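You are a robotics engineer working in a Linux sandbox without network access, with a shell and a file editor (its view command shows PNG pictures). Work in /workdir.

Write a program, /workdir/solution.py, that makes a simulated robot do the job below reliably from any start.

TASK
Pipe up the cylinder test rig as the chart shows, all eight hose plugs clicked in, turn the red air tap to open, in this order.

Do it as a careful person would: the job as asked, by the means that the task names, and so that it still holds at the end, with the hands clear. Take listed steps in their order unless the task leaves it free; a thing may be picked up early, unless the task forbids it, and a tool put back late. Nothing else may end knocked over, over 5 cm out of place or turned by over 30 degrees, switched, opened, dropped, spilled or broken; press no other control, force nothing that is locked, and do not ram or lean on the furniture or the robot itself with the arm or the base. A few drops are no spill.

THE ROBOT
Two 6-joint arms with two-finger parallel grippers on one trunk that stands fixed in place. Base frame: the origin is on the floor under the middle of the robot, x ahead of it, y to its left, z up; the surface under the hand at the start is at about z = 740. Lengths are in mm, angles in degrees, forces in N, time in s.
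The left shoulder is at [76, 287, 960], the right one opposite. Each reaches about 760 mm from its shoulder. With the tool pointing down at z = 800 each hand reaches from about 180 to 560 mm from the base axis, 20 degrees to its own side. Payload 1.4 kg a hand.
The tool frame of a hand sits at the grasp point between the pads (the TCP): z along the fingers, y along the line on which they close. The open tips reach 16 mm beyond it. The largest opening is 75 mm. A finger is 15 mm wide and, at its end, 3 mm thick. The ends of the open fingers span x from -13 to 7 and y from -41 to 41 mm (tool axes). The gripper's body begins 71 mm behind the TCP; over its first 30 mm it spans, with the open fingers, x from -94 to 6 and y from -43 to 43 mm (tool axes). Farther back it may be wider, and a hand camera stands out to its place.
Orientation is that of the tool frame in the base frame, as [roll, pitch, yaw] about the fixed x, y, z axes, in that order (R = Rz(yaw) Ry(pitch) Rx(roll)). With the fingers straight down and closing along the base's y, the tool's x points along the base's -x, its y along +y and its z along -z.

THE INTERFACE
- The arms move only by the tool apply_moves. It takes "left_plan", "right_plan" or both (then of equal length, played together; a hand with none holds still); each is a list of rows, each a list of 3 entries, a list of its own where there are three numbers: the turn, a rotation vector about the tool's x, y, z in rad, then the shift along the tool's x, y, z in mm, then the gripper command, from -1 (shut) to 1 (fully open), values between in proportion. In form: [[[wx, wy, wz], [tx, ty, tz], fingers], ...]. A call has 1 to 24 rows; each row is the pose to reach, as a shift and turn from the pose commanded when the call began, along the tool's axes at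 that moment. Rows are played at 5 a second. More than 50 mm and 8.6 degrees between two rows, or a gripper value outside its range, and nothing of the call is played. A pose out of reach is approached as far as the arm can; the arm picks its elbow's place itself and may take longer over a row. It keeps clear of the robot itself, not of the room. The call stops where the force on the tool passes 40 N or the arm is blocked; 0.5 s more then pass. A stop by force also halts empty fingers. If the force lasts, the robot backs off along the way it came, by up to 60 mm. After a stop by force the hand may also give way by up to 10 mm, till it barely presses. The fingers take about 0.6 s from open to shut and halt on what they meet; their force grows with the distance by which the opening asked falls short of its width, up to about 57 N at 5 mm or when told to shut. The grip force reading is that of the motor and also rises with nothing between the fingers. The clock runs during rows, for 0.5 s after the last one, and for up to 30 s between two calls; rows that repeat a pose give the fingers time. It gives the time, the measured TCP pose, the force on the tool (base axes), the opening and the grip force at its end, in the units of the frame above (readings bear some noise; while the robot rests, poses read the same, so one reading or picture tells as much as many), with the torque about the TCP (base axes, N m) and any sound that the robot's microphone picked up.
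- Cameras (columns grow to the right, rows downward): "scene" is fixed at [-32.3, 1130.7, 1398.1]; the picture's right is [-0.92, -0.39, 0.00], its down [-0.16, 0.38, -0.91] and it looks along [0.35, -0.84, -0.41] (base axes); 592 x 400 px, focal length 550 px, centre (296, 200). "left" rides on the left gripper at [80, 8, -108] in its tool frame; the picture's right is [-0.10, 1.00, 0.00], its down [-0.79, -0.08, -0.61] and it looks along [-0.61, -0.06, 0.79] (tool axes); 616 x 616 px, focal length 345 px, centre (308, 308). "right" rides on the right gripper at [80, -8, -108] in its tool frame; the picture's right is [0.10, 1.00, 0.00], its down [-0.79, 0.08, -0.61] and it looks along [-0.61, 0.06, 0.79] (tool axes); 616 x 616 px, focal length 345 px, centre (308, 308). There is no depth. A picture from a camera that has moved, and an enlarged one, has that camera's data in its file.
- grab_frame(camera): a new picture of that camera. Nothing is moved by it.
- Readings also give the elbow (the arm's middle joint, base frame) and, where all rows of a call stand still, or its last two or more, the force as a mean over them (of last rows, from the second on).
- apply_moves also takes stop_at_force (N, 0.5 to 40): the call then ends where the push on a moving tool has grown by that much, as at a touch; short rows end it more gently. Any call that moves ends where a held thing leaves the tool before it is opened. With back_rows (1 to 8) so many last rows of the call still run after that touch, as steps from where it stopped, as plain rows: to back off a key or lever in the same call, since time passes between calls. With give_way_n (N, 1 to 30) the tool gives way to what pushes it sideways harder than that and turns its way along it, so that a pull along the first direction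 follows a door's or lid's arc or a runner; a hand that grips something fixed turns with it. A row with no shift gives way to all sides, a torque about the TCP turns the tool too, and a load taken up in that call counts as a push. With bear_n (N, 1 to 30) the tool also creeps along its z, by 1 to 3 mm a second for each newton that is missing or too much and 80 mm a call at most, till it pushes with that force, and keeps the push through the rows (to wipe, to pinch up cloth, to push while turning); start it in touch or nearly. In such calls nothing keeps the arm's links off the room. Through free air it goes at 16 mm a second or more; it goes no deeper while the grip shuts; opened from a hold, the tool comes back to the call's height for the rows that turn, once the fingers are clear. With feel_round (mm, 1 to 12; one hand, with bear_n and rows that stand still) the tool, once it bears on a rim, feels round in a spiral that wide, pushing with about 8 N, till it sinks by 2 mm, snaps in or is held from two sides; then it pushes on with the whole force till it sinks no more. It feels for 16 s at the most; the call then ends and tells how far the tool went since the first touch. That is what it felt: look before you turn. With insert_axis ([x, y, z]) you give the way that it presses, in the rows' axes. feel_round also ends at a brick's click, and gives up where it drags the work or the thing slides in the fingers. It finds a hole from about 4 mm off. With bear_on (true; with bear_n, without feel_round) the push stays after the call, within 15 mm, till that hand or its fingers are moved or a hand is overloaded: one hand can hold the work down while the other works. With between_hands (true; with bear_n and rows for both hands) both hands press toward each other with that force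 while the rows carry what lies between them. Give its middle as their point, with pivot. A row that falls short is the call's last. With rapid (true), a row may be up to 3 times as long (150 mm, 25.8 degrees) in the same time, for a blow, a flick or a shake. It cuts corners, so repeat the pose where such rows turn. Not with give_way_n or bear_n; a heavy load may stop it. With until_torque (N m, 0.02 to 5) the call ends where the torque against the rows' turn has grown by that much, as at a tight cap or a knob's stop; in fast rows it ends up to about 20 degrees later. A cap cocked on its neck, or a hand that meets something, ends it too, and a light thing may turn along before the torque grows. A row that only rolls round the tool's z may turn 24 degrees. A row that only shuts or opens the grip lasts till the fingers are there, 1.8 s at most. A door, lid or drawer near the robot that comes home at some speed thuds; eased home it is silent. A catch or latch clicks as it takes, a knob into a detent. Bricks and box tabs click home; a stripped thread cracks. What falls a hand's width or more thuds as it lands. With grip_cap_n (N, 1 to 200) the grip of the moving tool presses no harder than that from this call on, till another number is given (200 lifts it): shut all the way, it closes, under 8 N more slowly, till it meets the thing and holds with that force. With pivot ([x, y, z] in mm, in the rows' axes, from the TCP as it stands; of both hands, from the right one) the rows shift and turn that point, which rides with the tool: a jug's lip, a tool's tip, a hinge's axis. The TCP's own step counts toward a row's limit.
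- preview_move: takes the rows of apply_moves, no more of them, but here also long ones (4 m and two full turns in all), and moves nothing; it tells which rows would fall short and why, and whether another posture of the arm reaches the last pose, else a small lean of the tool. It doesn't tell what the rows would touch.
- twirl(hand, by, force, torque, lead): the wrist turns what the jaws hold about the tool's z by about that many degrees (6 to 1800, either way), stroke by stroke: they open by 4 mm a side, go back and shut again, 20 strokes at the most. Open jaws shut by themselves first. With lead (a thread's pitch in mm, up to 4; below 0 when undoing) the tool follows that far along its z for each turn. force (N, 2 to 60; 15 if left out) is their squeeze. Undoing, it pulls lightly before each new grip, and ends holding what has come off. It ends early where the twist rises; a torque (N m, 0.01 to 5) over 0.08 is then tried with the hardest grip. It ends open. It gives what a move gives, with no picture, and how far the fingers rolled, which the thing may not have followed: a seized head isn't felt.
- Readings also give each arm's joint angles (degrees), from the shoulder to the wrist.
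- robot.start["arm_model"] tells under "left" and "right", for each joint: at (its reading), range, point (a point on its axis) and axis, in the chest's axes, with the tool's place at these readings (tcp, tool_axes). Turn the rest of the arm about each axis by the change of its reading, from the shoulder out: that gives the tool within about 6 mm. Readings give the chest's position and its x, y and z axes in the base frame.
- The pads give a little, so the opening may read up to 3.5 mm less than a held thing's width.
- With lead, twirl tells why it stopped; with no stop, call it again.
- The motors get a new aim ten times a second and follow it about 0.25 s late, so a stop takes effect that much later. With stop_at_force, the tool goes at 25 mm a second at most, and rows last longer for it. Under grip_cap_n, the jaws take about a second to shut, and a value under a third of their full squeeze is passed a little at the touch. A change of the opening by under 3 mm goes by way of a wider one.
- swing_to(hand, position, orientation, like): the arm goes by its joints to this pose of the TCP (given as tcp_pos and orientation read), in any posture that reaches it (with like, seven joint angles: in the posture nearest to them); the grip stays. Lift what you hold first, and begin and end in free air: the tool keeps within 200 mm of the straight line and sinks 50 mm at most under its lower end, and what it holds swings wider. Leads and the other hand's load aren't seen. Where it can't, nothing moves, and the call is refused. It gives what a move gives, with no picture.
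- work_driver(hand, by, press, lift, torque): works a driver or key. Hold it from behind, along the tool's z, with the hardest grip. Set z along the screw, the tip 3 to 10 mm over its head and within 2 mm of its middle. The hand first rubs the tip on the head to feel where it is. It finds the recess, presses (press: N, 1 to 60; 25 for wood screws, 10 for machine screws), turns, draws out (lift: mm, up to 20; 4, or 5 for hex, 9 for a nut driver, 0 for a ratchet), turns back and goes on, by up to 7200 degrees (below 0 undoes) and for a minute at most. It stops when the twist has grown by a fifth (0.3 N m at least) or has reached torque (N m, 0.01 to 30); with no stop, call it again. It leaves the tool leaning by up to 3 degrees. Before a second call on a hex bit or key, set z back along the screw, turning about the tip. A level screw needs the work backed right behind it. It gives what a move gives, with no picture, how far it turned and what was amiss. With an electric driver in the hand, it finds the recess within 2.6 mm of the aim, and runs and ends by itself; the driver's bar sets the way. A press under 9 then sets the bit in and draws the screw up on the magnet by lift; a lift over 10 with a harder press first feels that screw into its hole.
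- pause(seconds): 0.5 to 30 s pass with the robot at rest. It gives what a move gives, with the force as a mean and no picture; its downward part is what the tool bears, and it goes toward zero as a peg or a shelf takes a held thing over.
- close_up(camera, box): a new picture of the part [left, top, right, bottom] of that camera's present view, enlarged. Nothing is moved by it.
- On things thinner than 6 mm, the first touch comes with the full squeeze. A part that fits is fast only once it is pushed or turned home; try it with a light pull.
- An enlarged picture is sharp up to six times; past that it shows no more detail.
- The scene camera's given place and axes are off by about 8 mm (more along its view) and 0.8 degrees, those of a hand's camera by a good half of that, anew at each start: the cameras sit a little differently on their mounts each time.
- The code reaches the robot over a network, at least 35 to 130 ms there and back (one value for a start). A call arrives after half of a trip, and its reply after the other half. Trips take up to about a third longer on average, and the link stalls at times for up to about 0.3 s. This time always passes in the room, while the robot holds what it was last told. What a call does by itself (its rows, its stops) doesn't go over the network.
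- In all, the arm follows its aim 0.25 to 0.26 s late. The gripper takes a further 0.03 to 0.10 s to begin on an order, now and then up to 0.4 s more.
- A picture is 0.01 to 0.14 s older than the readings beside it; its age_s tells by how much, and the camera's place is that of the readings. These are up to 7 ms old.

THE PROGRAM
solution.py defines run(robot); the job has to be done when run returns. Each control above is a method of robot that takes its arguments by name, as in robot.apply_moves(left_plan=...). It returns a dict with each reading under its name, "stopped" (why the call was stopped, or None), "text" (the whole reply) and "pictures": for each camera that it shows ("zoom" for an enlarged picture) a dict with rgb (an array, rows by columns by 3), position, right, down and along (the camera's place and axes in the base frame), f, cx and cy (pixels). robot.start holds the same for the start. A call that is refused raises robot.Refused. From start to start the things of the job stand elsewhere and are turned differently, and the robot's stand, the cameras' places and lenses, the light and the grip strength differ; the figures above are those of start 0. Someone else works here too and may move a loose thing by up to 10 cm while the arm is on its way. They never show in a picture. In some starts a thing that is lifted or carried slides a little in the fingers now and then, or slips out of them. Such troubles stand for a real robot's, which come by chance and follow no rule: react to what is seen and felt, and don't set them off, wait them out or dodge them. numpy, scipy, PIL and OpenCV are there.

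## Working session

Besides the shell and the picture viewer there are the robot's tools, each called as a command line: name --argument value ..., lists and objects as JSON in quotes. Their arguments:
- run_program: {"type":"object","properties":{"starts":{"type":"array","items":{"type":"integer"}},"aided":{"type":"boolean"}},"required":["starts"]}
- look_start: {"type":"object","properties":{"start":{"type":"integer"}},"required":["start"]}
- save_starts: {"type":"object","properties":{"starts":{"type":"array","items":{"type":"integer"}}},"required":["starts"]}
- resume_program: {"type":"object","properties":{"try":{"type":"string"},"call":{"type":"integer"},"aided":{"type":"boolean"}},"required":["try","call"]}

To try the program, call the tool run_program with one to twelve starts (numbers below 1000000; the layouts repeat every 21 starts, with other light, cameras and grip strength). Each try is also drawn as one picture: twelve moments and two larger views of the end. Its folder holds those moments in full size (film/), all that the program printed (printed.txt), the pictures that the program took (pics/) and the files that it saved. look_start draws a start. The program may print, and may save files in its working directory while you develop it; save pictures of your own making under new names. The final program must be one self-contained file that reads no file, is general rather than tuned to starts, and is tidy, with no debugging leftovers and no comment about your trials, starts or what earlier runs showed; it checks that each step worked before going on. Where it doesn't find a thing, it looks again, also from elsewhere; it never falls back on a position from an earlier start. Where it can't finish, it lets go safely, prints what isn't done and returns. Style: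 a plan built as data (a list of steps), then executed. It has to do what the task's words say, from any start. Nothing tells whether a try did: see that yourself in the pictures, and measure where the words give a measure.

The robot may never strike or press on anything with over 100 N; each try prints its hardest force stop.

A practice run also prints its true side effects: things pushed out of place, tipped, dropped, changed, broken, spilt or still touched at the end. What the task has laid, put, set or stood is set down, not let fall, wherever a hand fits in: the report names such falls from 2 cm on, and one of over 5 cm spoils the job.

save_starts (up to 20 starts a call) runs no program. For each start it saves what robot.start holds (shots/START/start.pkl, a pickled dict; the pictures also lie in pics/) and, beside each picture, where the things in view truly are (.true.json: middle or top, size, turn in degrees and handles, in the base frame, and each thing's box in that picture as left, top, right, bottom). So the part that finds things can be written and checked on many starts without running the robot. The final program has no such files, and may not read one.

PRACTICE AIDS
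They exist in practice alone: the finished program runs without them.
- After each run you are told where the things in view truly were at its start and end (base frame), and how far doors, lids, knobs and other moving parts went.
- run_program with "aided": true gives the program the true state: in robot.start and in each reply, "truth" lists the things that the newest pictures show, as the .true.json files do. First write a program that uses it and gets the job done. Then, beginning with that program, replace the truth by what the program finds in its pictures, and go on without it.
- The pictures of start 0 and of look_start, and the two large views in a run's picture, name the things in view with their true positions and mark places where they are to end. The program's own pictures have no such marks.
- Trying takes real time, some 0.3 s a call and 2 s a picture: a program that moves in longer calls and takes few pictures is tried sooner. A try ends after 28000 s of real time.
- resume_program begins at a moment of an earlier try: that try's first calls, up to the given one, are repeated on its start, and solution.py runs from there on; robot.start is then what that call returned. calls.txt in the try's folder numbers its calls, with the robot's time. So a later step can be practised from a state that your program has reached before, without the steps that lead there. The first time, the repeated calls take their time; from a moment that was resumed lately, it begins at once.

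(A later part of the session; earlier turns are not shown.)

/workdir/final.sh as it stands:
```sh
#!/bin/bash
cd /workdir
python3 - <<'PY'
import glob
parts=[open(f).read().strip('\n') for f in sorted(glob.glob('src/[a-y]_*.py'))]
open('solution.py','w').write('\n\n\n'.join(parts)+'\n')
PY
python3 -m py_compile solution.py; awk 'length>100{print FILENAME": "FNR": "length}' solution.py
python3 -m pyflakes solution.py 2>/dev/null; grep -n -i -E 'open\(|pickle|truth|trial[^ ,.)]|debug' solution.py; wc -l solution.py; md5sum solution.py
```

run_program --starts '[125,123,69,77]' --aided true

```text
start 125: the program ran to its end; ended at 719 s after 512 calls; force stops 0; side effects: none; picture: runs/059_start125/film.png
truly, at the start (base frame, mm): yellow air hose middle [546.0, 352.0, 744.0]; yellow hose plug middle [465.0, 404.0, 748.0], turned 74.0 degrees; yellow hose plug middle [451.0, 352.0, 748.0], turned 74.0 degrees; blue air hose middle [437.0, 276.0, 744.0]; blue hose plug middle [345.0, 298.0, 748.0], turned 93.0 degrees; blue hose plug middle [347.0, 244.0, 748.0], turned 93.0 degrees; yellow air hose middle [446.0, -184.0, 744.0]; yellow hose plug middle [376.0, -129.0, 748.0], turned 58.0 degrees; yellow hose plug middle [348.0, -174.0, 748.0], turned 58.0 degrees; blue air hose middle [587.0, -212.0, 744.0]; blue hose plug middle [492.0, -224.0, 748.0], turned 114.0 degrees; blue hose plug middle [514.0, -273.0, 748.0], turned 113.0 degrees; red air tap middle [566.0, -55.0, 796.0], turned to 0.0 degrees (shut 0.0, open -90.0); valve bonnet middle [381.0, -422.0, 767.0], turned 90.0 degrees; valve bonnet middle [444.0, -419.0, 767.0], turned 85.0 degrees
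truly, at the end (base frame, mm): yellow air hose middle [540.0, 124.0, 895.0]; yellow hose plug middle [569.0, 170.0, 806.0], turned 60.0 degrees; yellow hose plug middle [494.0, 85.0, 806.0], turned 132.0 degrees; blue air hose middle [538.0, 149.0, 895.0]; blue hose plug middle [494.0, 175.0, 806.0], turned 26.0 degrees; blue hose plug middle [569.0, 120.0, 806.0], turned 112.0 degrees; yellow air hose middle [489.0, 67.0, 890.0]; yellow hose plug middle [420.0, 35.0, 806.0], turned 147.0 degrees; yellow hose plug middle [569.0, 70.0, 806.0], turned 162.0 degrees; blue air hose middle [494.0, -9.0, 890.0]; blue hose plug middle [420.0, -54.0, 807.0], turned 159.0 degrees; blue hose plug middle [569.0, 20.0, 806.0], turned -161.0 degrees; red air tap middle [569.0, -52.0, 796.0], turned to -90.0 degrees (shut 0.0, open -90.0); valve bonnet middle [381.0, -422.0, 767.0], turned 90.0 degrees; valve body middle [380.0, -487.0, 764.0], turned -83.0 degrees; valve bonnet middle [444.0, -419.0, 767.0], turned 85.0 degrees
truly, parts that move: red air tap turns from 0 (shut) to -90 (open) degrees: 0 at the start, -90 to 0 on the way, -90 at the end
The rig is piped up and the tap is open.

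start 123: the program ran to its end; ended at 773 s after 553 calls; force stops 0; side effects: none; picture: runs/059_start123/film.png
truly, at the start (base frame, mm): yellow air hose middle [551.0, 288.0, 744.0]; yellow hose plug middle [462.0, 324.0, 748.0], turned 84.0 degrees; yellow hose plug middle [457.0, 270.0, 748.0], turned 84.0 degrees; blue air hose middle [415.0, 193.0, 744.0]; blue hose plug middle [338.0, 190.0, 748.0], turned 90.0 degrees; blue hose plug middle [338.0, 136.0, 748.0], turned 91.0 degrees; yellow air hose middle [430.0, -171.0, 755.0]; yellow hose plug middle [340.0, -142.0, 748.0], turned 100.0 degrees; yellow hose plug middle [349.0, -195.0, 748.0], turned 99.0 degrees; blue air hose middle [511.0, -249.0, 744.0]; blue hose plug middle [428.0, -202.0, 748.0], turned 76.0 degrees; blue hose plug middle [415.0, -255.0, 748.0], turned 76.0 degrees; red air tap middle [566.0, -105.0, 796.0], turned to 0.0 degrees (shut 0.0, open -90.0); valve bonnet middle [381.0, -472.0, 767.0], turned 90.0 degrees; valve bonnet middle [444.0, -469.0, 767.0], turned 85.0 degrees
truly, at the end (base frame, mm): yellow air hose middle [539.0, 74.0, 895.0]; yellow hose plug middle [569.0, 120.0, 806.0], turned 53.0 degrees; yellow hose plug middle [494.0, 35.0, 806.0], turned 132.0 degrees; blue air hose middle [546.0, 118.0, 878.0]; blue hose plug middle [494.0, 125.0, 806.0], turned 24.0 degrees; blue hose plug middle [569.0, 70.0, 806.0], turned 60.0 degrees; yellow air hose middle [501.0, -15.0, 887.0]; yellow hose plug middle [420.0, -15.0, 806.0], turned 152.0 degrees; yellow hose plug middle [568.0, 20.0, 807.0], turned 138.0 degrees; blue air hose middle [492.0, -59.0, 889.0]; blue hose plug middle [419.0, -105.0, 806.0], turned 161.0 degrees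; blue hose plug middle [569.0, -30.0, 806.0], turned -165.0 degrees; red air tap middle [569.0, -102.0, 796.0], turned to -90.0 degrees (shut 0.0, open -90.0); valve bonnet middle [381.0, -472.0, 767.0], turned 90.0 degrees; valve bonnet middle [444.0, -469.0, 767.0], turned 85.0 degrees; valve body middle [380.0, -537.0, 764.0], turned -83.0 degrees
truly, parts that move: red air tap turns from 0 (shut) to -90 (open) degrees: 0 at the start, -90 to 0 on the way, -90 at the end
blue hose into 2: the fingers don't get round the tube
yellow hose into 3: the yellow plug has slipped out of the fingers
The rig is piped up and the tap is open.

start 69: the program ran to its end; ended at 741 s after 509 calls; force stops 0; side effects: none; picture: runs/059_start69/film.png
truly, at the start (base frame, mm): yellow air hose middle [441.0, 338.0, 744.0]; yellow hose plug middle [362.0, 392.0, 748.0], turned 73.0 degrees; yellow hose plug middle [345.0, 341.0, 748.0], turned 71.0 degrees; blue air hose middle [530.0, 331.0, 746.0]; blue hose plug middle [435.0, 327.0, 749.0], turned 108.0 degrees; blue hose plug middle [453.0, 275.0, 748.0], turned 110.0 degrees; yellow air hose middle [434.0, -129.0, 744.0]; yellow hose plug middle [337.0, -133.0, 748.0], turned 110.0 degrees; yellow hose plug middle [356.0, -183.0, 748.0], turned 110.0 degrees; blue air hose middle [565.0, -208.0, 744.0]; blue hose plug middle [471.0, -216.0, 748.0], turned 111.0 degrees; blue hose plug middle [490.0, -267.0, 748.0], turned 111.0 degrees; red air tap middle [566.0, -55.0, 796.0], turned to 0.0 degrees (shut 0.0, open -90.0); valve bonnet middle [381.0, -422.0, 767.0], turned 90.0 degrees; valve bonnet middle [444.0, -419.0, 767.0], turned 85.0 degrees
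truly, at the end (base frame, mm): yellow air hose middle [539.0, 124.0, 895.0]; yellow hose plug middle [569.0, 170.0, 806.0], turned 58.0 degrees; yellow hose plug middle [494.0, 85.0, 806.0], turned 131.0 degrees; blue air hose middle [538.0, 148.0, 895.0]; blue hose plug middle [494.0, 175.0, 806.0], turned 26.0 degrees; blue hose plug middle [569.0, 120.0, 806.0], turned 109.0 degrees; yellow air hose middle [496.0, 58.0, 892.0]; yellow hose plug middle [420.0, 35.0, 806.0], turned 148.0 degrees; yellow hose plug middle [568.0, 70.0, 806.0], turned 177.0 degrees; blue air hose middle [492.0, -9.0, 890.0]; blue hose plug middle [419.0, -55.0, 806.0], turned 159.0 degrees; blue hose plug middle [569.0, 20.0, 806.0], turned -161.0 degrees; red air tap middle [569.0, -52.0, 796.0], turned to -90.0 degrees (shut 0.0, open -90.0); valve bonnet middle [381.0, -422.0, 767.0], turned 90.0 degrees; valve body middle [380.0, -487.0, 764.0], turned -83.0 degrees; valve bonnet middle [444.0, -419.0, 767.0], turned 85.0 degrees
truly, parts that move: red air tap turns from 0 (shut) to -90 (open) degrees: 0 at the start, -90 to 0 on the way, -90 at the end
The rig is piped up and the tap is open.

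start 77: the program ran to its end; ended at 706 s after 466 calls; force stops 0; side effects: none; picture: runs/059_start77/film.png
truly, at the start (base frame, mm): yellow air hose middle [392.0, 363.0, 744.0]; yellow hose plug middle [300.0, 388.0, 748.0], turned 91.0 degrees; yellow hose plug middle [301.0, 334.0, 748.0], turned 91.0 degrees; blue air hose middle [531.0, 269.0, 744.0]; blue hose plug middle [445.0, 311.0, 748.0], turned 80.0 degrees; blue hose plug middle [436.0, 258.0, 748.0], turned 80.0 degrees; yellow air hose middle [405.0, -157.0, 744.0]; yellow hose plug middle [311.0, -141.0, 748.0], turned 96.0 degrees; yellow hose plug middle [317.0, -194.0, 748.0], turned 96.0 degrees; blue air hose middle [568.0, -262.0, 744.0]; blue hose plug middle [480.0, -225.0, 748.0], turned 84.0 degrees; blue hose plug middle [474.0, -279.0, 748.0], turned 84.0 degrees; red air tap middle [516.0, -55.0, 796.0], turned to 0.0 degrees (shut 0.0, open -90.0); valve bonnet middle [331.0, -422.0, 767.0], turned 90.0 degrees; valve bonnet middle [394.0, -419.0, 767.0], turned 85.0 degrees
truly, at the end (base frame, mm): yellow air hose middle [490.0, 124.0, 895.0]; yellow hose plug middle [519.0, 170.0, 806.0], turned 60.0 degrees; yellow hose plug middle [444.0, 85.0, 806.0], turned 132.0 degrees; blue air hose middle [488.0, 148.0, 895.0]; blue hose plug middle [444.0, 175.0, 806.0], turned 26.0 degrees; blue hose plug middle [519.0, 120.0, 806.0], turned 114.0 degrees; yellow air hose middle [444.0, 60.0, 892.0]; yellow hose plug middle [369.0, 35.0, 806.0], turned 148.0 degrees; yellow hose plug middle [519.0, 70.0, 806.0], turned -180.0 degrees; blue air hose middle [442.0, -10.0, 890.0]; blue hose plug middle [369.0, -55.0, 806.0], turned 161.0 degrees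; blue hose plug middle [518.0, 20.0, 806.0], turned -158.0 degrees; red air tap middle [519.0, -52.0, 796.0], turned to -90.0 degrees (shut 0.0, open -90.0); valve bonnet middle [331.0, -422.0, 767.0], turned 90.0 degrees; valve bonnet middle [394.0, -419.0, 767.0], turned 85.0 degrees; valve body middle [330.0, -487.0, 764.0], turned -83.0 degrees
truly, parts that move: red air tap turns from 0 (shut) to -90 (open) degrees: 0 at the start, -90 to 0 on the way, -90 at the end
The rig is piped up and the tap is open.
```

```bash
cd /workdir; for s in 125 123 69 77; do echo == $s; grep -E "neck|PRINT|press [1-4] |no grip" runs/059_start$s/log.txt | cut -c1-150; done; ./final.sh
```

```text
== 125
 neck True #88 t118 [-121.7  212.9  834.8][-66.  65.   2.] F[-2.  0. -3.] op4.5 [26.9 -4.5 12.3] a65.6 b2.3 [-118.  211.  800.]
  press 2 True [-0.6 -0.1  3.9] (-1,1,-4.8|5) (-1,2,-8.9|6) (3,0,-6.7|1) (2,1,-7.9|0) (-2,2,-12.3|1) (0,-0,-12.4|4) (1,-1,-9.7|-6) (-0,-1,-12.4|3)
 no grip
 neck True #207 t289 [-116.8  178.1  836.4][39. 66. -1.] F[ 0.  0. -2.] op4.2 [28.   0.9 11.5] a66.3 b-1.0 [-111.  181.  801.]
  press 1 True [0.4 0.  3.5] (0,1,-3.6|5) (-1,1,-8.2|8) (1,1,-9.7|10) (0,1,-11.9|12) (-1,1,-16.9|14) (0,-1,-11.6|1) (1,-3,-9.3|-3) (-0,-2,-11.8|2)
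 neck True #322 t451 [-96.2  63.9 830.1][61. 65. -1.] F[ 1.  1. -3.] op6.6 [23.3  2.1  8.9] a65.4 b-1.0 [-96.  68. 800.]
  press 3 True [0.2 0.2 4.1] (-0,-1,-5.0|6) (-0,-2,-9.3|8) (-0,-3,-12.1|11) (0,-0,-8.0|2) (0,0,-12.0|2) (1,-1,-12.2|0) (2,-1,-9.4|-5) (1,-1,-11.9|1)
 no grip
 neck True #436 t612 [-93.8 -17.9 830.5][60. 64. -1.] F[-1.  0. -3.] op4.5 [26.2  6.  11.4] a65.2 b-1.5 [-94. -14. 797.]
  press 4 True [-2.5 -0.7  2.4] (0,-1,-5.6|4) (-1,-1,-9.7|7) (-0,0,-11.9|11) (0,-0,-13.8|11) (-2,0,-15.8|15) (-0,2,-8.1|1) (-1,-0,-12.3|2) (-1,-0,-12.
PRINT The rig is piped up and the tap is open.
== 123
PRINT blue hose into 2: the fingers don't get round the tube
  press 2 True [-0.5  0.4  4. ] (-0,-1,-5.1|4) (-1,-1,-9.2|7) (-2,-2,-11.5|10) (-2,-1,-13.3|13) (-2,0,-18.7|15) (2,1,-13.0|-0) (3,1,-10.4|-7) (2,0,-12
 no grip
 neck True #225 t312 [-115.1  174.2  832.9][39. 66. -1.] F[-0. -0. -3.] op4.7 [24.7  5.6 11.9] a65.7 b-1.6 [-101.  183.  800.]
  press 1 True [ 0.4 -0.   3.9] (-2,-0,-4.7|6) (-4,1,-10.1|8) (-2,-0,-12.4|9) (-2,-0,-14.8|14) (-4,1,-20.3|16) (-1,-2,-12.2|1) (0,-3,-9.5|-3) (-1,-3,-
 no grip
PRINT yellow hose into 3: the yellow plug has slipped out of the fingers
  press 3 True [0.6 0.9 3.8] (-0,0,-3.9|5) (-0,-1,-8.1|7) (-1,-1,-10.4|11) (-2,-0,-12.8|14) (-1,1,-11.5|-0) (-0,1,-11.9|4) (0,2,-9.8|-2) (-0,1,-11.9|4
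 neck True #486 t672 [-91.6 -16.7 835.4][61. 65. -1.] F[-1.  0. -1.] op4.7 [27.5  6.5 11.2] a65.5 b-1.1 [-91. -14. 802.]
  press 4 True [-0.3  0.5  4.3] (-1,-0,-3.6|6) (-1,-1,-8.0|7) (0,-1,-10.4|10) (0,-0,-11.9|13) (-1,-2,-16.7|14) (-0,1,-11.5|0) (1,2,-9.2|-6) (-0,1,-11.
PRINT The rig is piped up and the tap is open.
== 69
 neck True #90 t124 [-121.6  212.1  835.6][-66.  65.   2.] F[-1.  2. -2.] op4.3 [27.9 -5.  11.1] a65.3 b2.1 [-118.  209.  800.]
  press 2 True [-0.6  0.2  4. ] (-1,-1,-5.0|5) (-3,-1,-9.8|7) (2,-1,-7.9|1) (1,-0,-8.1|-1) (-2,1,-13.2|1) (-1,-0,-13.1|1) (0,-2,-10.6|-6) (-1,-1,-13.1
 neck True #177 t250 [-114.8  174.9  836.7][39. 66. -1.] F[-1.  0. -1.] op4.7 [28.2  5.5 12. ] a65.9 b-1.8 [-107.  179.  801.]
  press 1 True [ 0.4 -0.1  4.4] (-0,0,-4.2|5) (-2,0,-8.8|7) (0,1,-10.4|10) (0,-0,-12.1|13) (-2,-1,-17.2|15) (0,-3,-12.2|1) (1,-3,-10.0|-4) (0,-2,-12.1
 no grip
 neck True #315 t458 [-93.1  62.6 831.7][60. 65. -1.] F[ 0.  0. -2.] op4.7 [27.3  5.3  9.5] a65.7 b-1.6 [-93.  66. 798.]
  press 3 True [ 0.2 -0.2  3.4] (-0,0,-5.0|4) (-2,0,-10.0|6) (-2,1,-12.6|8) (-3,2,-15.7|12) (1,4,-8.7|2) (-1,2,-12.6|3) (-1,2,-12.9|3) (0,2,-9.8|-3) (
 no grip
 neck True #439 t635 [-93.4 -15.7 832.6][60. 65. -1.] F[-0. -0. -2.] op4.3 [26.6  4.5  9.7] a64.9 b-1.7 [-93. -13. 799.]
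  press 4 True [-0.4  0.3  3.8] (-1,-0,-4.5|4) (-2,-2,-9.4|6) (-1,-1,-12.1|9) (-2,-0,-14.3|12) (-3,0,-16.2|14) (-3,-0,-21.1|16) (0,2,-12.0|-1) (1,2,-9
PRINT The rig is piped up and the tap is open.
== 77
 neck True #84 t119 [-122.7  212.8  835.2][-67.  65.   1.] F[-1. -1. -3.] op6.4 [27.5 -5.1 10.9] a65.6 b1.8 [-118.  207.  801.]
  press 2 True [0.1 0.3 4.6] (-1,1,-4.2|5) (-2,1,-8.7|7) (-1,1,-11.0|8) (3,0,-6.5|2) (1,0,-8.1|2) (-2,1,-12.3|2) (1,-1,-12.6|4) (2,0,-10.2|-1) (2,0,-1
 neck True #166 t243 [-113.1  173.8  836.4][39. 66. -1.] F[ 1. -0. -2.] op4.8 [28.6  7.  11. ] a66.3 b-1.7 [-104.  179.  800.]
  press 1 True [ 0.6 -0.3  3.5] (0,-1,-4.5|6) (1,0,-9.0|8) (1,-0,-11.0|10) (1,1,-12.7|13) (2,1,-14.2|15) (-1,1,-18.8|16) (1,-2,-12.3|2) (1,-4,-9.3|-5)
 neck True #275 t410 [-94.1  64.6 831.5][60. 65. -1.] F[ 0.  0. -3.] op4.6 [28.8  5.3  7.5] a66.2 b-1.2 [-93.  67. 798.]
  press 3 True [-0.1 -0.8  3.3] (-0,0,-4.3|6) (0,-2,-8.3|8) (2,2,-6.4|0) (2,2,-7.1|0) (-1,-0,-11.6|1) (-1,-0,-11.7|2) (0,1,-9.9|-2) (-0,-1,-11.6|2)
 no grip
 neck True #395 t594 [-90.7 -17.3 835.7][60. 65. -1.] F[ 0.  1. -4.] op4.4 [25.8  5.5 12.2] a65.0 b-1.3 [-91. -15. 802.]
  press 4 True [0.  0.6 4.2] (0,1,-4.4|4) (-0,-0,-8.8|8) (1,0,-10.3|11) (1,-0,-12.0|15) (0,0,-12.9|16) (-1,-0,-17.5|18) (0,4,-12.1|0) (1,4,-10.1|-5) (
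PRINT The rig is piped up and the tap is open.
1306:def lies_open(plugs):
1481:        return (plug is wanted and room > 15, room) if lies_open(mine.plugs) else plug.axis[2]
1484:        light = lies_open(mine.plugs) and not mine.covered and count < 2
1597:        if (lies_open(mine.plugs) and not covered or shifts > 5) and take(hand, plug, choices):
1802 solution.py
57aca178125d9e729492a62692385196  solution.py
```

```bash
cd /workdir && cp solution.py final_060.py && rm -rf src_060 && cp -r src src_060 && grep -n "^ *#" solution.py | grep -v -- "-----" | cut -c1-140
```

```text
24:# Headings from which a hand comes to each socket, in order of choice.
31:# A plug, measured from the middle of its hexagon toward the hose: its radius along the way,
32:# where it has round rims (and how many points stand for each), where its flanks are sampled.
39:# The fingers' opening to get round a plug, in a tight spot, holding it, and sliding on its tube.
195:# How many pixels away each round of a fit looks for an edge.
321:    # In a bright picture the blue channel is at its limit, and a blue hose looks cyan.
360:# Patches on and around a plug (mm along, across, toward the eye), the map that they show or
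361:# don't show, and their weight.
609:    # Joint offsets, turn and shift of the shoulder, turn and shift of the camera.
611:    # How far each joint trails its command, and over how long a way that builds up (degrees).
614:    # How stiffly each joint holds its command, in N m per radian.
616:    # The most by which each gives under the weight and the pull of a hose (degrees).
618:    # The robot's own stand and shoulders, in its base frame.
644:    # What the joint readings mean.
707:    # Looking.
746:    # Moving.
887:    # Table, the rig's plate, tap, the tray and its parts, the neighbouring table.
1216:        # A plug that is cocked in the hole only comes free once it is upright.
1610:        # The hanging end comes down a little way off, so that it doesn't land on the cylinder.
1652:    # At a small slant the hose lies between the fingers' roots, and needs slack for that.
```

run_program --starts '[140,141,142,144,146,147,148,149,151,152,155,159]'

```text
start 140: the program ran to its end; ended at 620 s after 433 calls; force stops 0; side effects: none; picture: runs/060_start140/film.png
truly, at the start (base frame, mm): yellow air hose middle [392.0, 362.0, 744.0]; yellow hose plug middle [300.0, 388.0, 748.0], turned 91.0 degrees; yellow hose plug middle [301.0, 334.0, 748.0], turned 91.0 degrees; blue air hose middle [531.0, 269.0, 744.0]; blue hose plug middle [445.0, 311.0, 748.0], turned 80.0 degrees; blue hose plug middle [436.0, 258.0, 748.0], turned 80.0 degrees; yellow air hose middle [405.0, -158.0, 744.0]; yellow hose plug middle [311.0, -141.0, 748.0], turned 96.0 degrees; yellow hose plug middle [317.0, -194.0, 748.0], turned 96.0 degrees; blue air hose middle [568.0, -262.0, 744.0]; blue hose plug middle [480.0, -226.0, 748.0], turned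 84.0 degrees; blue hose plug middle [474.0, -279.0, 748.0], turned 84.0 degrees; red air tap middle [516.0, -55.0, 796.0], turned to 0.0 degrees (shut 0.0, open -90.0); valve bonnet middle [331.0, -422.0, 767.0], turned 90.0 degrees; valve bonnet middle [394.0, -420.0, 767.0], turned 85.0 degrees
truly, at the end (base frame, mm): yellow air hose middle [490.0, 124.0, 895.0]; yellow hose plug middle [519.0, 170.0, 806.0], turned 26.0 degrees; yellow hose plug middle [444.0, 85.0, 806.0], turned 131.0 degrees; blue air hose middle [489.0, 149.0, 895.0]; blue hose plug middle [444.0, 175.0, 806.0], turned 26.0 degrees; blue hose plug middle [519.0, 120.0, 806.0], turned 111.0 degrees; yellow air hose middle [444.0, 58.0, 893.0]; yellow hose plug middle [369.0, 35.0, 806.0], turned 148.0 degrees; yellow hose plug middle [518.0, 70.0, 807.0], turned 159.0 degrees; blue air hose middle [444.0, -11.0, 890.0]; blue hose plug middle [370.0, -55.0, 806.0], turned 160.0 degrees; blue hose plug middle [519.0, 20.0, 806.0], turned 179.0 degrees; red air tap middle [519.0, -52.0, 796.0], turned to -90.0 degrees (shut 0.0, open -90.0); valve bonnet middle [331.0, -422.0, 767.0], turned 90.0 degrees; valve bonnet middle [394.0, -420.0, 767.0], turned 85.0 degrees; valve body middle [330.0, -487.0, 764.0], turned -83.0 degrees
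truly, parts that move: red air tap turns from 0 (shut) to -90 (open) degrees: 0 at the start, -90 to 0 on the way, -90 at the end
The rig is piped up and the tap is open.

start 141: the program ran to its end; ended at 742 s after 536 calls; force stops 0; side effects: none; picture: runs/060_start141/film.png
truly, at the start (base frame, mm): yellow air hose middle [553.0, 347.0, 744.0]; yellow hose plug middle [468.0, 390.0, 748.0], turned 80.0 degrees; yellow hose plug middle [458.0, 337.0, 748.0], turned 79.0 degrees; blue air hose middle [457.0, 277.0, 744.0]; blue hose plug middle [362.0, 283.0, 748.0], turned 103.0 degrees; blue hose plug middle [374.0, 230.0, 748.0], turned 103.0 degrees; yellow air hose middle [564.0, -199.0, 744.0]; yellow hose plug middle [490.0, -138.0, 748.0], turned 67.0 degrees; yellow hose plug middle [469.0, -187.0, 748.0], turned 66.0 degrees; blue air hose middle [556.0, -314.0, 744.0]; blue hose plug middle [479.0, -257.0, 748.0], turned 70.0 degrees; blue hose plug middle [460.0, -308.0, 748.0], turned 69.0 degrees; red air tap middle [566.0, -55.0, 796.0], turned to 0.0 degrees (shut 0.0, open -90.0); valve bonnet middle [381.0, -422.0, 767.0], turned 90.0 degrees; valve bonnet middle [444.0, -420.0, 767.0], turned 85.0 degrees; valve bonnet middle [504.0, -422.0, 767.0], turned 91.0 degrees
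truly, at the end (base frame, mm): yellow air hose middle [539.0, 124.0, 895.0]; yellow hose plug middle [569.0, 170.0, 806.0], turned 26.0 degrees; yellow hose plug middle [494.0, 85.0, 806.0], turned 131.0 degrees; blue air hose middle [538.0, 149.0, 895.0]; blue hose plug middle [494.0, 175.0, 806.0], turned 26.0 degrees; blue hose plug middle [569.0, 120.0, 806.0], turned 107.0 degrees; yellow air hose middle [495.0, 58.0, 892.0]; yellow hose plug middle [420.0, 35.0, 807.0], turned 148.0 degrees; yellow hose plug middle [569.0, 70.0, 806.0], turned 158.0 degrees; blue air hose middle [495.0, -11.0, 890.0]; blue hose plug middle [420.0, -55.0, 807.0], turned 160.0 degrees; blue hose plug middle [569.0, 20.0, 806.0], turned 179.0 degrees; red air tap middle [569.0, -52.0, 796.0], turned to -90.0 degrees (shut 0.0, open -90.0); valve bonnet middle [381.0, -422.0, 767.0], turned 90.0 degrees; valve body middle [380.0, -487.0, 764.0], turned -83.0 degrees; valve bonnet middle [444.0, -420.0, 767.0], turned 85.0 degrees
truly, parts that move: red air tap turns from 0 (shut) to -90 (open) degrees: 0 at the start, -90 to 0 on the way, -90 at the end
yellow hose into D: the yellow plug has slipped out of the fingers
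The rig is piped up and the tap is open.

start 142: the program ran to its end; ended at 679 s after 486 calls; force stops 0; side effects: none; picture: runs/060_start142/film.png
truly, at the start (base frame, mm): yellow air hose middle [427.0, 312.0, 744.0]; yellow hose plug middle [334.0, 334.0, 748.0], turned 93.0 degrees; yellow hose plug middle [337.0, 280.0, 748.0], turned 93.0 degrees; blue air hose middle [565.0, 285.0, 744.0]; blue hose plug middle [471.0, 268.0, 748.0], turned 117.0 degrees; blue hose plug middle [496.0, 220.0, 748.0], turned 117.0 degrees; yellow air hose middle [528.0, -215.0, 744.0]; yellow hose plug middle [438.0, -182.0, 748.0], turned 86.0 degrees; yellow hose plug middle [434.0, -236.0, 748.0], turned 86.0 degrees; blue air hose middle [481.0, -291.0, 744.0]; blue hose plug middle [386.0, -286.0, 748.0], turned 103.0 degrees; blue hose plug middle [398.0, -338.0, 748.0], turned 103.0 degrees; red air tap middle [566.0, -105.0, 796.0], turned to 0.0 degrees (shut 0.0, open -90.0)
truly, at the end (base frame, mm): yellow air hose middle [539.0, 74.0, 895.0]; yellow hose plug middle [569.0, 120.0, 806.0], turned 26.0 degrees; yellow hose plug middle [494.0, 35.0, 806.0], turned 132.0 degrees; blue air hose middle [539.0, 98.0, 894.0]; blue hose plug middle [494.0, 125.0, 806.0], turned 26.0 degrees; blue hose plug middle [569.0, 70.0, 806.0], turned 95.0 degrees; yellow air hose middle [495.0, 8.0, 892.0]; yellow hose plug middle [419.0, -15.0, 806.0], turned 149.0 degrees; yellow hose plug middle [569.0, 20.0, 806.0], turned 160.0 degrees; blue air hose middle [494.0, -62.0, 890.0]; blue hose plug middle [419.0, -105.0, 806.0], turned 160.0 degrees; blue hose plug middle [569.0, -30.0, 806.0], turned -179.0 degrees; red air tap middle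 [569.0, -102.0, 796.0], turned to -90.0 degrees (shut 0.0, open -90.0); valve bonnet middle [381.0, -472.0, 767.0], turned 90.0 degrees; valve bonnet middle [444.0, -470.0, 767.0], turned 85.0 degrees; valve body middle [380.0, -537.0, 764.0], turned -83.0 degrees
truly, parts that move: red air tap turns from 0 (shut) to -90 (open) degrees: 0 at the start, -90 to 0 on the way, -90 at the end
The rig is piped up and the tap is open.

start 144: the program ran to its end; ended at 685 s after 492 calls; force stops 0; side effects: none; picture: runs/060_start144/film.png
truly, at the start (base frame, mm): yellow air hose middle [551.0, 288.0, 744.0]; yellow hose plug middle [462.0, 324.0, 748.0], turned 84.0 degrees; yellow hose plug middle [457.0, 270.0, 748.0], turned 84.0 degrees; blue air hose middle [415.0, 193.0, 744.0]; blue hose plug middle [338.0, 190.0, 748.0], turned 90.0 degrees; blue hose plug middle [338.0, 136.0, 748.0], turned 91.0 degrees; yellow air hose middle [430.0, -171.0, 755.0]; yellow hose plug middle [340.0, -142.0, 748.0], turned 100.0 degrees; yellow hose plug middle [349.0, -195.0, 748.0], turned 99.0 degrees; blue air hose middle [511.0, -249.0, 744.0]; blue hose plug middle [428.0, -202.0, 748.0], turned 76.0 degrees; blue hose plug middle [415.0, -255.0, 748.0], turned 76.0 degrees; red air tap middle [566.0, -105.0, 796.0], turned to 0.0 degrees (shut 0.0, open -90.0); blue t-shirt middle [318.0, 603.0, 766.0], its own corners (two of the hem, then the upper outer ends) [[429.0, 550.0, 742.0], [307.0, 527.0, 742.0], [411.0, 673.0, 751.0], [405.0, 475.0, 741.0]], the middle of its top edge [217.0, 569.0, 743.0], 17% lying open; valve bonnet middle [381.0, -472.0, 767.0], turned 90.0 degrees; valve bonnet middle [444.0, -469.0, 767.0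], turned 85.0 degrees
truly, at the end (base frame, mm): yellow air hose middle [537.0, 77.0, 896.0]; yellow hose plug middle [569.0, 120.0, 806.0], turned 26.0 degrees; yellow hose plug middle [494.0, 35.0, 806.0], turned 132.0 degrees; blue air hose middle [561.0, 113.0, 864.0]; blue hose plug middle [495.0, 125.0, 806.0], turned 25.0 degrees; blue hose plug middle [569.0, 70.0, 806.0], turned 71.0 degrees; yellow air hose middle [500.0, -10.0, 887.0]; yellow hose plug middle [419.0, -15.0, 806.0], turned 147.0 degrees; yellow hose plug middle [568.0, 20.0, 806.0], turned 160.0 degrees; blue air hose middle [492.0, -60.0, 890.0]; blue hose plug middle [419.0, -105.0, 806.0], turned 160.0 degrees; blue hose plug middle [568.0, -30.0, 806.0], turned -177.0 degrees; red air tap middle [569.0, -102.0, 796.0], turned to -90.0 degrees (shut 0.0, open -90.0); valve bonnet middle [381.0, -472.0, 767.0], turned 90.0 degrees; valve bonnet middle [444.0, -469.0, 767.0], turned 85.0 degrees; valve body middle [380.0, -537.0, 764.0], turned -83.0 degrees
truly, parts that move: red air tap turns from 0 (shut) to -90 (open) degrees: 0 at the start, -90 to 0 on the way, -90 at the end
The rig is piped up and the tap is open.

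start 146: the program ran to its end; ended at 712 s after 503 calls; force stops 0; side effects: none; picture: runs/060_start146/film.png
truly, at the start (base frame, mm): yellow air hose middle [546.0, 352.0, 744.0]; yellow hose plug middle [466.0, 404.0, 748.0], turned 74.0 degrees; yellow hose plug middle [451.0, 352.0, 748.0], turned 74.0 degrees; blue air hose middle [437.0, 276.0, 744.0]; blue hose plug middle [345.0, 298.0, 748.0], turned 93.0 degrees; blue hose plug middle [347.0, 244.0, 748.0], turned 93.0 degrees; yellow air hose middle [446.0, -184.0, 744.0]; yellow hose plug middle [376.0, -129.0, 748.0], turned 58.0 degrees; yellow hose plug middle [348.0, -174.0, 748.0], turned 58.0 degrees; blue air hose middle [587.0, -212.0, 744.0]; blue hose plug middle [492.0, -224.0, 748.0], turned 114.0 degrees; blue hose plug middle [514.0, -274.0, 748.0], turned 113.0 degrees; red air tap middle [566.0, -55.0, 796.0], turned to 0.0 degrees (shut 0.0, open -90.0); valve bonnet middle [381.0, -422.0, 767.0], turned 90.0 degrees; valve bonnet middle [444.0, -420.0, 767.0], turned 85.0 degrees
truly, at the end (base frame, mm): yellow air hose middle [539.0, 124.0, 895.0]; yellow hose plug middle [569.0, 170.0, 806.0], turned 27.0 degrees; yellow hose plug middle [494.0, 85.0, 806.0], turned 133.0 degrees; blue air hose middle [539.0, 148.0, 894.0]; blue hose plug middle [494.0, 175.0, 806.0], turned 26.0 degrees; blue hose plug middle [569.0, 120.0, 806.0], turned 93.0 degrees; yellow air hose middle [487.0, 65.0, 890.0]; yellow hose plug middle [420.0, 35.0, 806.0], turned 148.0 degrees; yellow hose plug middle [569.0, 70.0, 806.0], turned -178.0 degrees; blue air hose middle [493.0, -11.0, 890.0]; blue hose plug middle [419.0, -55.0, 806.0], turned 159.0 degrees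; blue hose plug middle [569.0, 20.0, 806.0], turned -178.0 degrees; red air tap middle [569.0, -52.0, 796.0], turned to -90.0 degrees (shut 0.0, open -90.0); valve bonnet middle [381.0, -422.0, 767.0], turned 90.0 degrees; valve body middle [380.0, -487.0, 764.0], turned -83.0 degrees; valve bonnet middle [444.0, -420.0, 767.0], turned 85.0 degrees
truly, parts that move: red air tap turns from 0 (shut) to -90 (open) degrees: 0 at the start, -90 to 0 on the way, -90 at the end
yellow hose into 3: the fingers don't get round the yellow plug
The rig is piped up and the tap is open.

start 147: the program ran to its end; ended at 674 s after 479 calls; force stops 0; side effects: none; picture: runs/060_start147/film.png
truly, at the start (base frame, mm): yellow air hose middle [432.0, 359.0, 744.0]; yellow hose plug middle [346.0, 400.0, 748.0], turned 81.0 degrees; yellow hose plug middle [337.0, 347.0, 748.0], turned 81.0 degrees; blue air hose middle [396.0, 261.0, 744.0]; blue hose plug middle [305.0, 291.0, 748.0], turned 88.0 degrees; blue hose plug middle [303.0, 237.0, 748.0], turned 88.0 degrees; yellow air hose middle [396.0, -195.0, 744.0]; yellow hose plug middle [318.0, -139.0, 748.0], turned 71.0 degrees; yellow hose plug middle [300.0, -190.0, 748.0], turned 71.0 degrees; blue air hose middle [554.0, -289.0, 744.0]; blue hose plug middle [477.0, -233.0, 748.0], turned 71.0 degrees; blue hose plug middle [459.0, -284.0, 748.0], turned 70.0 degrees; red air tap middle [516.0, -55.0, 796.0], turned to 0.0 degrees (shut 0.0, open -90.0); valve bonnet middle [331.0, -422.0, 767.0], turned 90.0 degrees; valve bonnet middle [394.0, -420.0, 767.0], turned 85.0 degrees
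truly, at the end (base frame, mm): yellow air hose middle [490.0, 124.0, 895.0]; yellow hose plug middle [519.0, 170.0, 806.0], turned 28.0 degrees; yellow hose plug middle [444.0, 85.0, 806.0], turned 131.0 degrees; blue air hose middle [488.0, 148.0, 895.0]; blue hose plug middle [444.0, 175.0, 806.0], turned 26.0 degrees; blue hose plug middle [519.0, 120.0, 807.0], turned 98.0 degrees; yellow air hose middle [444.0, 58.0, 892.0]; yellow hose plug middle [369.0, 35.0, 806.0], turned 147.0 degrees; yellow hose plug middle [519.0, 70.0, 806.0], turned 159.0 degrees; blue air hose middle [444.0, -11.0, 890.0]; blue hose plug middle [369.0, -55.0, 806.0], turned 159.0 degrees; blue hose plug middle [519.0, 20.0, 806.0], turned 177.0 degrees; red air tap middle [519.0, -52.0, 796.0], turned to -90.0 degrees (shut 0.0, open -90.0); valve bonnet middle [331.0, -422.0, 767.0], turned 90.0 degrees; valve bonnet middle [394.0, -420.0, 767.0], turned 85.0 degrees; valve body middle [330.0, -487.0, 764.0], turned -83.0 degrees
truly, parts that move: red air tap turns from 0 (shut) to -90 (open) degrees: 0 at the start, -90 to 0 on the way, -90 at the end
yellow hose into D: the yellow plug has slipped out of the fingers
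blue hose into 4: the blue plug has slipped out of the fingers
The rig is piped up and the tap is open.

start 148: the program ran to its end; ended at 714 s after 499 calls; force stops 0; side effects: none; picture: runs/060_start148/film.png
truly, at the start (base frame, mm): yellow air hose middle [467.0, 311.0, 747.0]; yellow hose plug middle [405.0, 384.0, 748.0], turned 56.0 degrees; yellow hose plug middle [379.0, 342.0, 749.0], turned 54.0 degrees; blue air hose middle [398.0, 296.0, 744.0]; blue hose plug middle [309.0, 332.0, 748.0], turned 83.0 degrees; blue hose plug middle [304.0, 279.0, 748.0], turned 84.0 degrees; yellow air hose middle [389.0, -146.0, 744.0]; yellow hose plug middle [294.0, -136.0, 748.0], turned 100.0 degrees; yellow hose plug middle [303.0, -189.0, 748.0], turned 100.0 degrees; blue air hose middle [426.0, -258.0, 744.0]; blue hose plug middle [331.0, -256.0, 748.0], turned 105.0 degrees; blue hose plug middle [345.0, -308.0, 748.0], turned 105.0 degrees; red air tap middle [516.0, -55.0, 796.0], turned to 0.0 degrees (shut 0.0, open -90.0); valve bonnet middle [331.0, -422.0, 767.0], turned 90.0 degrees; valve bonnet middle [394.0, -419.0, 767.0], turned 85.0 degrees
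truly, at the end (base frame, mm): yellow air hose middle [489.0, 125.0, 896.0]; yellow hose plug middle [519.0, 170.0, 806.0], turned 26.0 degrees; yellow hose plug middle [444.0, 85.0, 807.0], turned 131.0 degrees; blue air hose middle [489.0, 149.0, 894.0]; blue hose plug middle [444.0, 175.0, 806.0], turned 25.0 degrees; blue hose plug middle [519.0, 120.0, 806.0], turned 111.0 degrees; yellow air hose middle [444.0, 58.0, 892.0]; yellow hose plug middle [369.0, 35.0, 806.0], turned 148.0 degrees; yellow hose plug middle [518.0, 70.0, 806.0], turned 159.0 degrees; blue air hose middle [444.0, -10.0, 890.0]; blue hose plug middle [370.0, -55.0, 807.0], turned 160.0 degrees; blue hose plug middle [519.0, 20.0, 806.0], turned -162.0 degrees; red air tap middle [519.0, -52.0, 796.0], turned to -90.0 degrees (shut 0.0, open -90.0); valve bonnet middle [331.0, -422.0, 767.0], turned 90.0 degrees; valve bonnet middle [394.0, -419.0, 767.0], turned 85.0 degrees; valve body middle [330.0, -487.0, 764.0], turned -83.0 degrees
truly, parts that move: red air tap turns from 0 (shut) to -90 (open) degrees: 0 at the start, -90 to 0 on the way, -90 at the end
yellow hose into B: the yellow plug has slipped out of the fingers
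The rig is piped up and the tap is open.

start 149: the program ran to its end; ended at 574 s after 422 calls; force stops 0; side effects: none; picture: runs/060_start149/film.png
truly, at the start (base frame, mm): yellow air hose middle [380.0, 282.0, 744.0]; yellow hose plug middle [287.0, 305.0, 748.0], turned 92.0 degrees; yellow hose plug middle [289.0, 252.0, 748.0], turned 92.0 degrees; blue air hose middle [334.0, 179.0, 744.0]; blue hose plug middle [240.0, 195.0, 748.0], turned 97.0 degrees; blue hose plug middle [247.0, 141.0, 748.0], turned 97.0 degrees; yellow air hose middle [374.0, -263.0, 744.0]; yellow hose plug middle [283.0, -232.0, 748.0], turned 87.0 degrees; yellow hose plug middle [281.0, -286.0, 748.0], turned 87.0 degrees; blue air hose middle [481.0, -416.0, 744.0]; blue hose plug middle [410.0, -353.0, 748.0], turned 65.0 degrees; blue hose plug middle [387.0, -401.0, 748.0], turned 64.0 degrees; red air tap middle [466.0, -155.0, 796.0], turned to 0.0 degrees (shut 0.0, open -90.0); blue t-shirt middle [218.0, 553.0, 766.0], its own corners (two of the hem, then the upper outer ends) [[329.0, 500.0, 742.0], [208.0, 477.0, 742.0], [311.0, 623.0, 751.0], [305.0, 425.0, 741.0]], the middle of its top edge [117.0, 519.0, 743.0], 17% lying open; valve bonnet middle [344.0, -520.0, 767.0], turned 85.0 degrees; valve bonnet middle [281.0, -522.0, 767.0], turned 90.0 degrees
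truly, at the end (base frame, mm): yellow air hose middle [439.0, 24.0, 896.0]; yellow hose plug middle [469.0, 70.0, 806.0], turned 24.0 degrees; yellow hose plug middle [394.0, -15.0, 806.0], turned 127.0 degrees; blue air hose middle [438.0, 48.0, 895.0]; blue hose plug middle [394.0, 75.0, 806.0], turned 27.0 degrees; blue hose plug middle [469.0, 20.0, 806.0], turned 99.0 degrees; yellow air hose middle [395.0, -42.0, 892.0]; yellow hose plug middle [319.0, -65.0, 806.0], turned 147.0 degrees; yellow hose plug middle [469.0, -30.0, 806.0], turned 158.0 degrees; blue air hose middle [393.0, -110.0, 890.0]; blue hose plug middle [319.0, -155.0, 806.0], turned 160.0 degrees; blue hose plug middle [469.0, -80.0, 806.0], turned -164.0 degrees; red air tap middle [469.0, -152.0, 796.0], turned to -90.0 degrees (shut 0.0, open -90.0); valve bonnet middle [281.0, -522.0, 767.0], turned 90.0 degrees; valve bonnet middle [344.0, -520.0, 767.0], turned 85.0 degrees; valve bonnet middle [404.0, -522.0, 767.0], turned 91.0 degrees
truly, parts that move: red air tap turns from 0 (shut) to -90 (open) degrees: 0 at the start, -90 to 0 on the way, -90 at the end
The rig is piped up and the tap is open.

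start 151: the program ran to its end; ended at 603 s after 445 calls; force stops 0; side effects: none; picture: runs/060_start151/film.png
truly, at the start (base frame, mm): yellow air hose middle [456.0, 268.0, 744.0]; yellow hose plug middle [384.0, 331.0, 748.0], turned 65.0 degrees; yellow hose plug middle [362.0, 282.0, 748.0], turned 65.0 degrees; blue air hose middle [380.0, 272.0, 749.0]; blue hose plug middle [288.0, 263.0, 748.0], turned 110.0 degrees; blue hose plug middle [306.0, 212.0, 748.0], turned 110.0 degrees; yellow air hose middle [390.0, -194.0, 744.0]; yellow hose plug middle [297.0, -172.0, 748.0], turned 93.0 degrees; yellow hose plug middle [300.0, -226.0, 748.0], turned 93.0 degrees; blue air hose middle [424.0, -354.0, 744.0]; blue hose plug middle [359.0, -285.0, 748.0], turned 60.0 degrees; blue hose plug middle [332.0, -332.0, 748.0], turned 60.0 degrees; red air tap middle [466.0, -105.0, 796.0], turned to 0.0 degrees (shut 0.0, open -90.0); valve bonnet middle [344.0, -469.0, 767.0], turned 85.0 degrees; blue t-shirt middle [218.0, 603.0, 766.0], its own corners (two of the hem, then the upper outer ends) [[329.0, 550.0, 742.0], [207.0, 527.0, 742.0], [311.0, 673.0, 751.0], [305.0, 475.0, 741.0]], the middle of its top edge [117.0, 569.0, 743.0], 17% lying open; valve bonnet middle [404.0, -472.0, 767.0], turned 92.0 degrees
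truly, at the end (base frame, mm): yellow air hose middle [439.0, 74.0, 896.0]; yellow hose plug middle [469.0, 120.0, 807.0], turned 24.0 degrees; yellow hose plug middle [394.0, 35.0, 806.0], turned 132.0 degrees; blue air hose middle [436.0, 99.0, 893.0]; blue hose plug middle [394.0, 125.0, 806.0], turned 27.0 degrees; blue hose plug middle [469.0, 70.0, 806.0], turned 93.0 degrees; yellow air hose middle [395.0, 7.0, 892.0]; yellow hose plug middle [319.0, -15.0, 806.0], turned 148.0 degrees; yellow hose plug middle [469.0, 20.0, 806.0], turned 158.0 degrees; blue air hose middle [394.0, -61.0, 890.0]; blue hose plug middle [320.0, -105.0, 806.0], turned 160.0 degrees; blue hose plug middle [469.0, -30.0, 806.0], turned 178.0 degrees; red air tap middle [469.0, -102.0, 796.0], turned to -90.0 degrees (shut 0.0, open -90.0); valve bonnet middle [281.0, -472.0, 767.0], turned 90.0 degrees; valve bonnet middle [344.0, -469.0, 767.0], turned 85.0 degrees; valve bonnet middle [404.0, -472.0, 767.0], turned 92.0 degrees
truly, parts that move: red air tap turns from 0 (shut) to -90 (open) degrees: 0 at the start, -90 to 0 on the way, -90 at the end
The rig is piped up and the tap is open.

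start 152: the program ran to its end; ended at 570 s after 426 calls; force stops 0; side effects: none; picture: runs/060_start152/film.png
truly, at the start (base frame, mm): yellow air hose middle [451.0, 242.0, 744.0]; yellow hose plug middle [357.0, 260.0, 748.0], turned 96.0 degrees; yellow hose plug middle [362.0, 206.0, 748.0], turned 95.0 degrees; blue air hose middle [457.0, 115.0, 744.0]; blue hose plug middle [365.0, 139.0, 748.0], turned 92.0 degrees; blue hose plug middle [367.0, 85.0, 748.0], turned 92.0 degrees; yellow air hose middle [500.0, -334.0, 744.0]; yellow hose plug middle [424.0, -275.0, 748.0], turned 69.0 degrees; yellow hose plug middle [405.0, -326.0, 748.0], turned 68.0 degrees; blue air hose middle [520.0, -437.0, 744.0]; blue hose plug middle [431.0, -405.0, 748.0], turned 87.0 degrees; blue hose plug middle [428.0, -459.0, 748.0], turned 87.0 degrees; red air tap middle [566.0, -205.0, 796.0], turned to 0.0 degrees (shut 0.0, open -90.0); blue t-shirt middle [318.0, 503.0, 766.0], its own corners (two of the hem, then the upper outer ends) [[429.0, 450.0, 742.0], [308.0, 427.0, 742.0], [411.0, 573.0, 751.0], [405.0, 375.0, 741.0]], the middle of its top edge [217.0, 469.0, 743.0], 17% lying open; valve bonnet middle [381.0, -572.0, 767.0], turned 90.0 degrees; valve bonnet middle [444.0, -570.0, 767.0], turned 85.0 degrees
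truly, at the end (base frame, mm): yellow air hose middle [540.0, -26.0, 896.0]; yellow hose plug middle [569.0, 20.0, 806.0], turned 25.0 degrees; yellow hose plug middle [494.0, -65.0, 806.0], turned 120.0 degrees; blue air hose middle [539.0, -1.0, 894.0]; blue hose plug middle [494.0, 25.0, 806.0], turned 25.0 degrees; blue hose plug middle [569.0, -30.0, 806.0], turned 107.0 degrees; yellow air hose middle [496.0, -92.0, 892.0]; yellow hose plug middle [420.0, -115.0, 807.0], turned 148.0 degrees; yellow hose plug middle [569.0, -80.0, 806.0], turned 160.0 degrees; blue air hose middle [490.0, -158.0, 891.0]; blue hose plug middle [420.0, -204.0, 807.0], turned 159.0 degrees; blue hose plug middle [568.0, -130.0, 807.0], turned -177.0 degrees; red air tap middle [569.0, -202.0, 796.0], turned to -90.0 degrees (shut 0.0, open -90.0); blue t-shirt middle [318.0, 503.0, 766.0], its own corners (two of the hem, then the upper outer ends) [[429.0, 450.0, 742.0], [308.0, 427.0, 742.0], [411.0, 573.0, 751.0], [405.0, 375.0, 741.0]], the middle of its top edge [217.0, 469.0, 743.0], 17% lying open; valve bonnet middle [381.0, -572.0, 767.0], turned 90.0 degrees; valve bonnet middle [444.0, -570.0, 767.0], turned 85.0 degrees
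truly, parts that move: red air tap turns from 0 (shut) to -90 (open) degrees: 0 at the start, -90 to 0 on the way, -90 at the end
The rig is piped up and the tap is open.

start 155: the program ran to its end; ended at 628 s after 463 calls; force stops 0; side effects: none; picture: runs/060_start155/film.png
truly, at the start (base frame, mm): yellow air hose middle [425.0, 253.0, 744.0]; yellow hose plug middle [349.0, 304.0, 748.0], turned 66.0 degrees; yellow hose plug middle [327.0, 255.0, 748.0], turned 66.0 degrees; blue air hose middle [492.0, 190.0, 744.0]; blue hose plug middle [399.0, 209.0, 748.0], turned 95.0 degrees; blue hose plug middle [403.0, 156.0, 748.0], turned 94.0 degrees; yellow air hose middle [506.0, -245.0, 744.0]; yellow hose plug middle [411.0, -239.0, 748.0], turned 103.0 degrees; yellow hose plug middle [423.0, -292.0, 748.0], turned 103.0 degrees; blue air hose middle [507.0, -395.0, 744.0]; blue hose plug middle [414.0, -376.0, 748.0], turned 95.0 degrees; blue hose plug middle [419.0, -429.0, 748.0], turned 94.0 degrees; red air tap middle [516.0, -155.0, 796.0], turned to 0.0 degrees (shut 0.0, open -90.0); blue t-shirt middle [268.0, 553.0, 766.0], its own corners (two of the hem, then the upper outer ends) [[379.0, 500.0, 742.0], [257.0, 477.0, 742.0], [361.0, 623.0, 751.0], [355.0, 425.0, 741.0]], the middle of its top edge [167.0, 519.0, 743.0], 17% lying open; folded green t-shirt middle [577.0, 541.0, 769.0], turned -89.0 degrees
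truly, at the end (base frame, mm): yellow air hose middle [491.0, 30.0, 895.0]; yellow hose plug middle [519.0, 70.0, 806.0], turned 25.0 degrees; yellow hose plug middle [444.0, -15.0, 806.0], turned 127.0 degrees; blue air hose middle [488.0, 48.0, 894.0]; blue hose plug middle [444.0, 75.0, 806.0], turned 27.0 degrees; blue hose plug middle [519.0, 20.0, 806.0], turned 95.0 degrees; yellow air hose middle [445.0, -42.0, 892.0]; yellow hose plug middle [369.0, -65.0, 806.0], turned 147.0 degrees; yellow hose plug middle [519.0, -30.0, 806.0], turned 159.0 degrees; blue air hose middle [444.0, -110.0, 890.0]; blue hose plug middle [370.0, -155.0, 806.0], turned 159.0 degrees; blue hose plug middle [519.0, -80.0, 806.0], turned -166.0 degrees; red air tap middle [519.0, -152.0, 796.0], turned to -89.9 degrees (shut 0.0, open -90.0); valve bonnet middle [331.0, -522.0, 767.0], turned 90.0 degrees; blue t-shirt middle [268.0, 553.0, 766.0], its own corners (two of the hem, then the upper outer ends) [[379.0, 500.0, 742.0], [257.0, 477.0, 742.0], [361.0, 623.0, 751.0], [355.0, 425.0, 741.0]], the middle of its top edge [167.0, 519.0, 743.0], 17% lying open; valve bonnet middle [394.0, -519.0, 767.0], turned 85.0 degrees
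truly, parts that move: red air tap turns from 0 (shut) to -90 (open) degrees: 0 at the start, -90 to 0 on the way, -89.9 at the end
The rig is piped up and the tap is open.

start 159: the program ran to its end; ended at 859 s after 594 calls; force stops 0; side effects: none; picture: runs/060_start159/film.png
truly, at the start (base frame, mm): yellow air hose middle [483.0, 401.0, 744.0]; yellow hose plug middle [398.0, 441.0, 748.0], turned 78.0 degrees; yellow hose plug middle [386.0, 388.0, 748.0], turned 78.0 degrees; blue air hose middle [563.0, 313.0, 744.0]; blue hose plug middle [481.0, 362.0, 748.0], turned 76.0 degrees; blue hose plug middle [468.0, 310.0, 748.0], turned 75.0 degrees; yellow air hose middle [548.0, -81.0, 745.0]; yellow hose plug middle [453.0, -85.0, 748.0], turned 109.0 degrees; yellow hose plug middle [468.0, -133.0, 748.0], turned 107.0 degrees; blue air hose middle [434.0, -91.0, 744.0]; blue hose plug middle [339.0, -95.0, 748.0], turned 109.0 degrees; blue hose plug middle [356.0, -146.0, 748.0], turned 108.0 degrees; red air tap middle [566.0, -5.0, 796.0], turned to 0.0 degrees (shut 0.0, open -90.0); valve bonnet middle [381.0, -372.0, 767.0], turned 90.0 degrees; valve bonnet middle [444.0, -370.0, 767.0], turned 85.0 degrees; valve bonnet middle [504.0, -372.0, 767.0], turned 91.0 degrees
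truly, at the end (base frame, mm): yellow air hose middle [539.0, 177.0, 896.0]; yellow hose plug middle [569.0, 220.0, 806.0], turned 28.0 degrees; yellow hose plug middle [494.0, 135.0, 806.0], turned 131.0 degrees; blue air hose middle [540.0, 198.0, 895.0]; blue hose plug middle [495.0, 225.0, 806.0], turned 26.0 degrees; blue hose plug middle [569.0, 170.0, 807.0], turned 107.0 degrees; yellow air hose middle [495.0, 109.0, 892.0]; yellow hose plug middle [420.0, 85.0, 806.0], turned 148.0 degrees; yellow hose plug middle [569.0, 120.0, 806.0], turned 162.0 degrees; blue air hose middle [494.0, 39.0, 890.0]; blue hose plug middle [420.0, -5.0, 806.0], turned 159.0 degrees; blue hose plug middle [568.0, 70.0, 806.0], turned -179.0 degrees; red air tap middle [569.0, -2.0, 796.0], turned to -90.0 degrees (shut 0.0, open -90.0); valve bonnet middle [381.0, -372.0, 767.0], turned 90.0 degrees; valve body middle [380.0, -437.0, 764.0], turned -83.0 degrees; valve bonnet middle [444.0, -370.0, 767.0], turned 85.0 degrees
truly, parts that move: red air tap turns from 0 (shut) to -90 (open) degrees: 0 at the start, -90 to 0 on the way, -90 at the end
blue hose into A: the blue plug has slipped out of the fingers
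yellow hose into D: the yellow plug has slipped out of the fingers
The rig is piped up and the tap is open.
```

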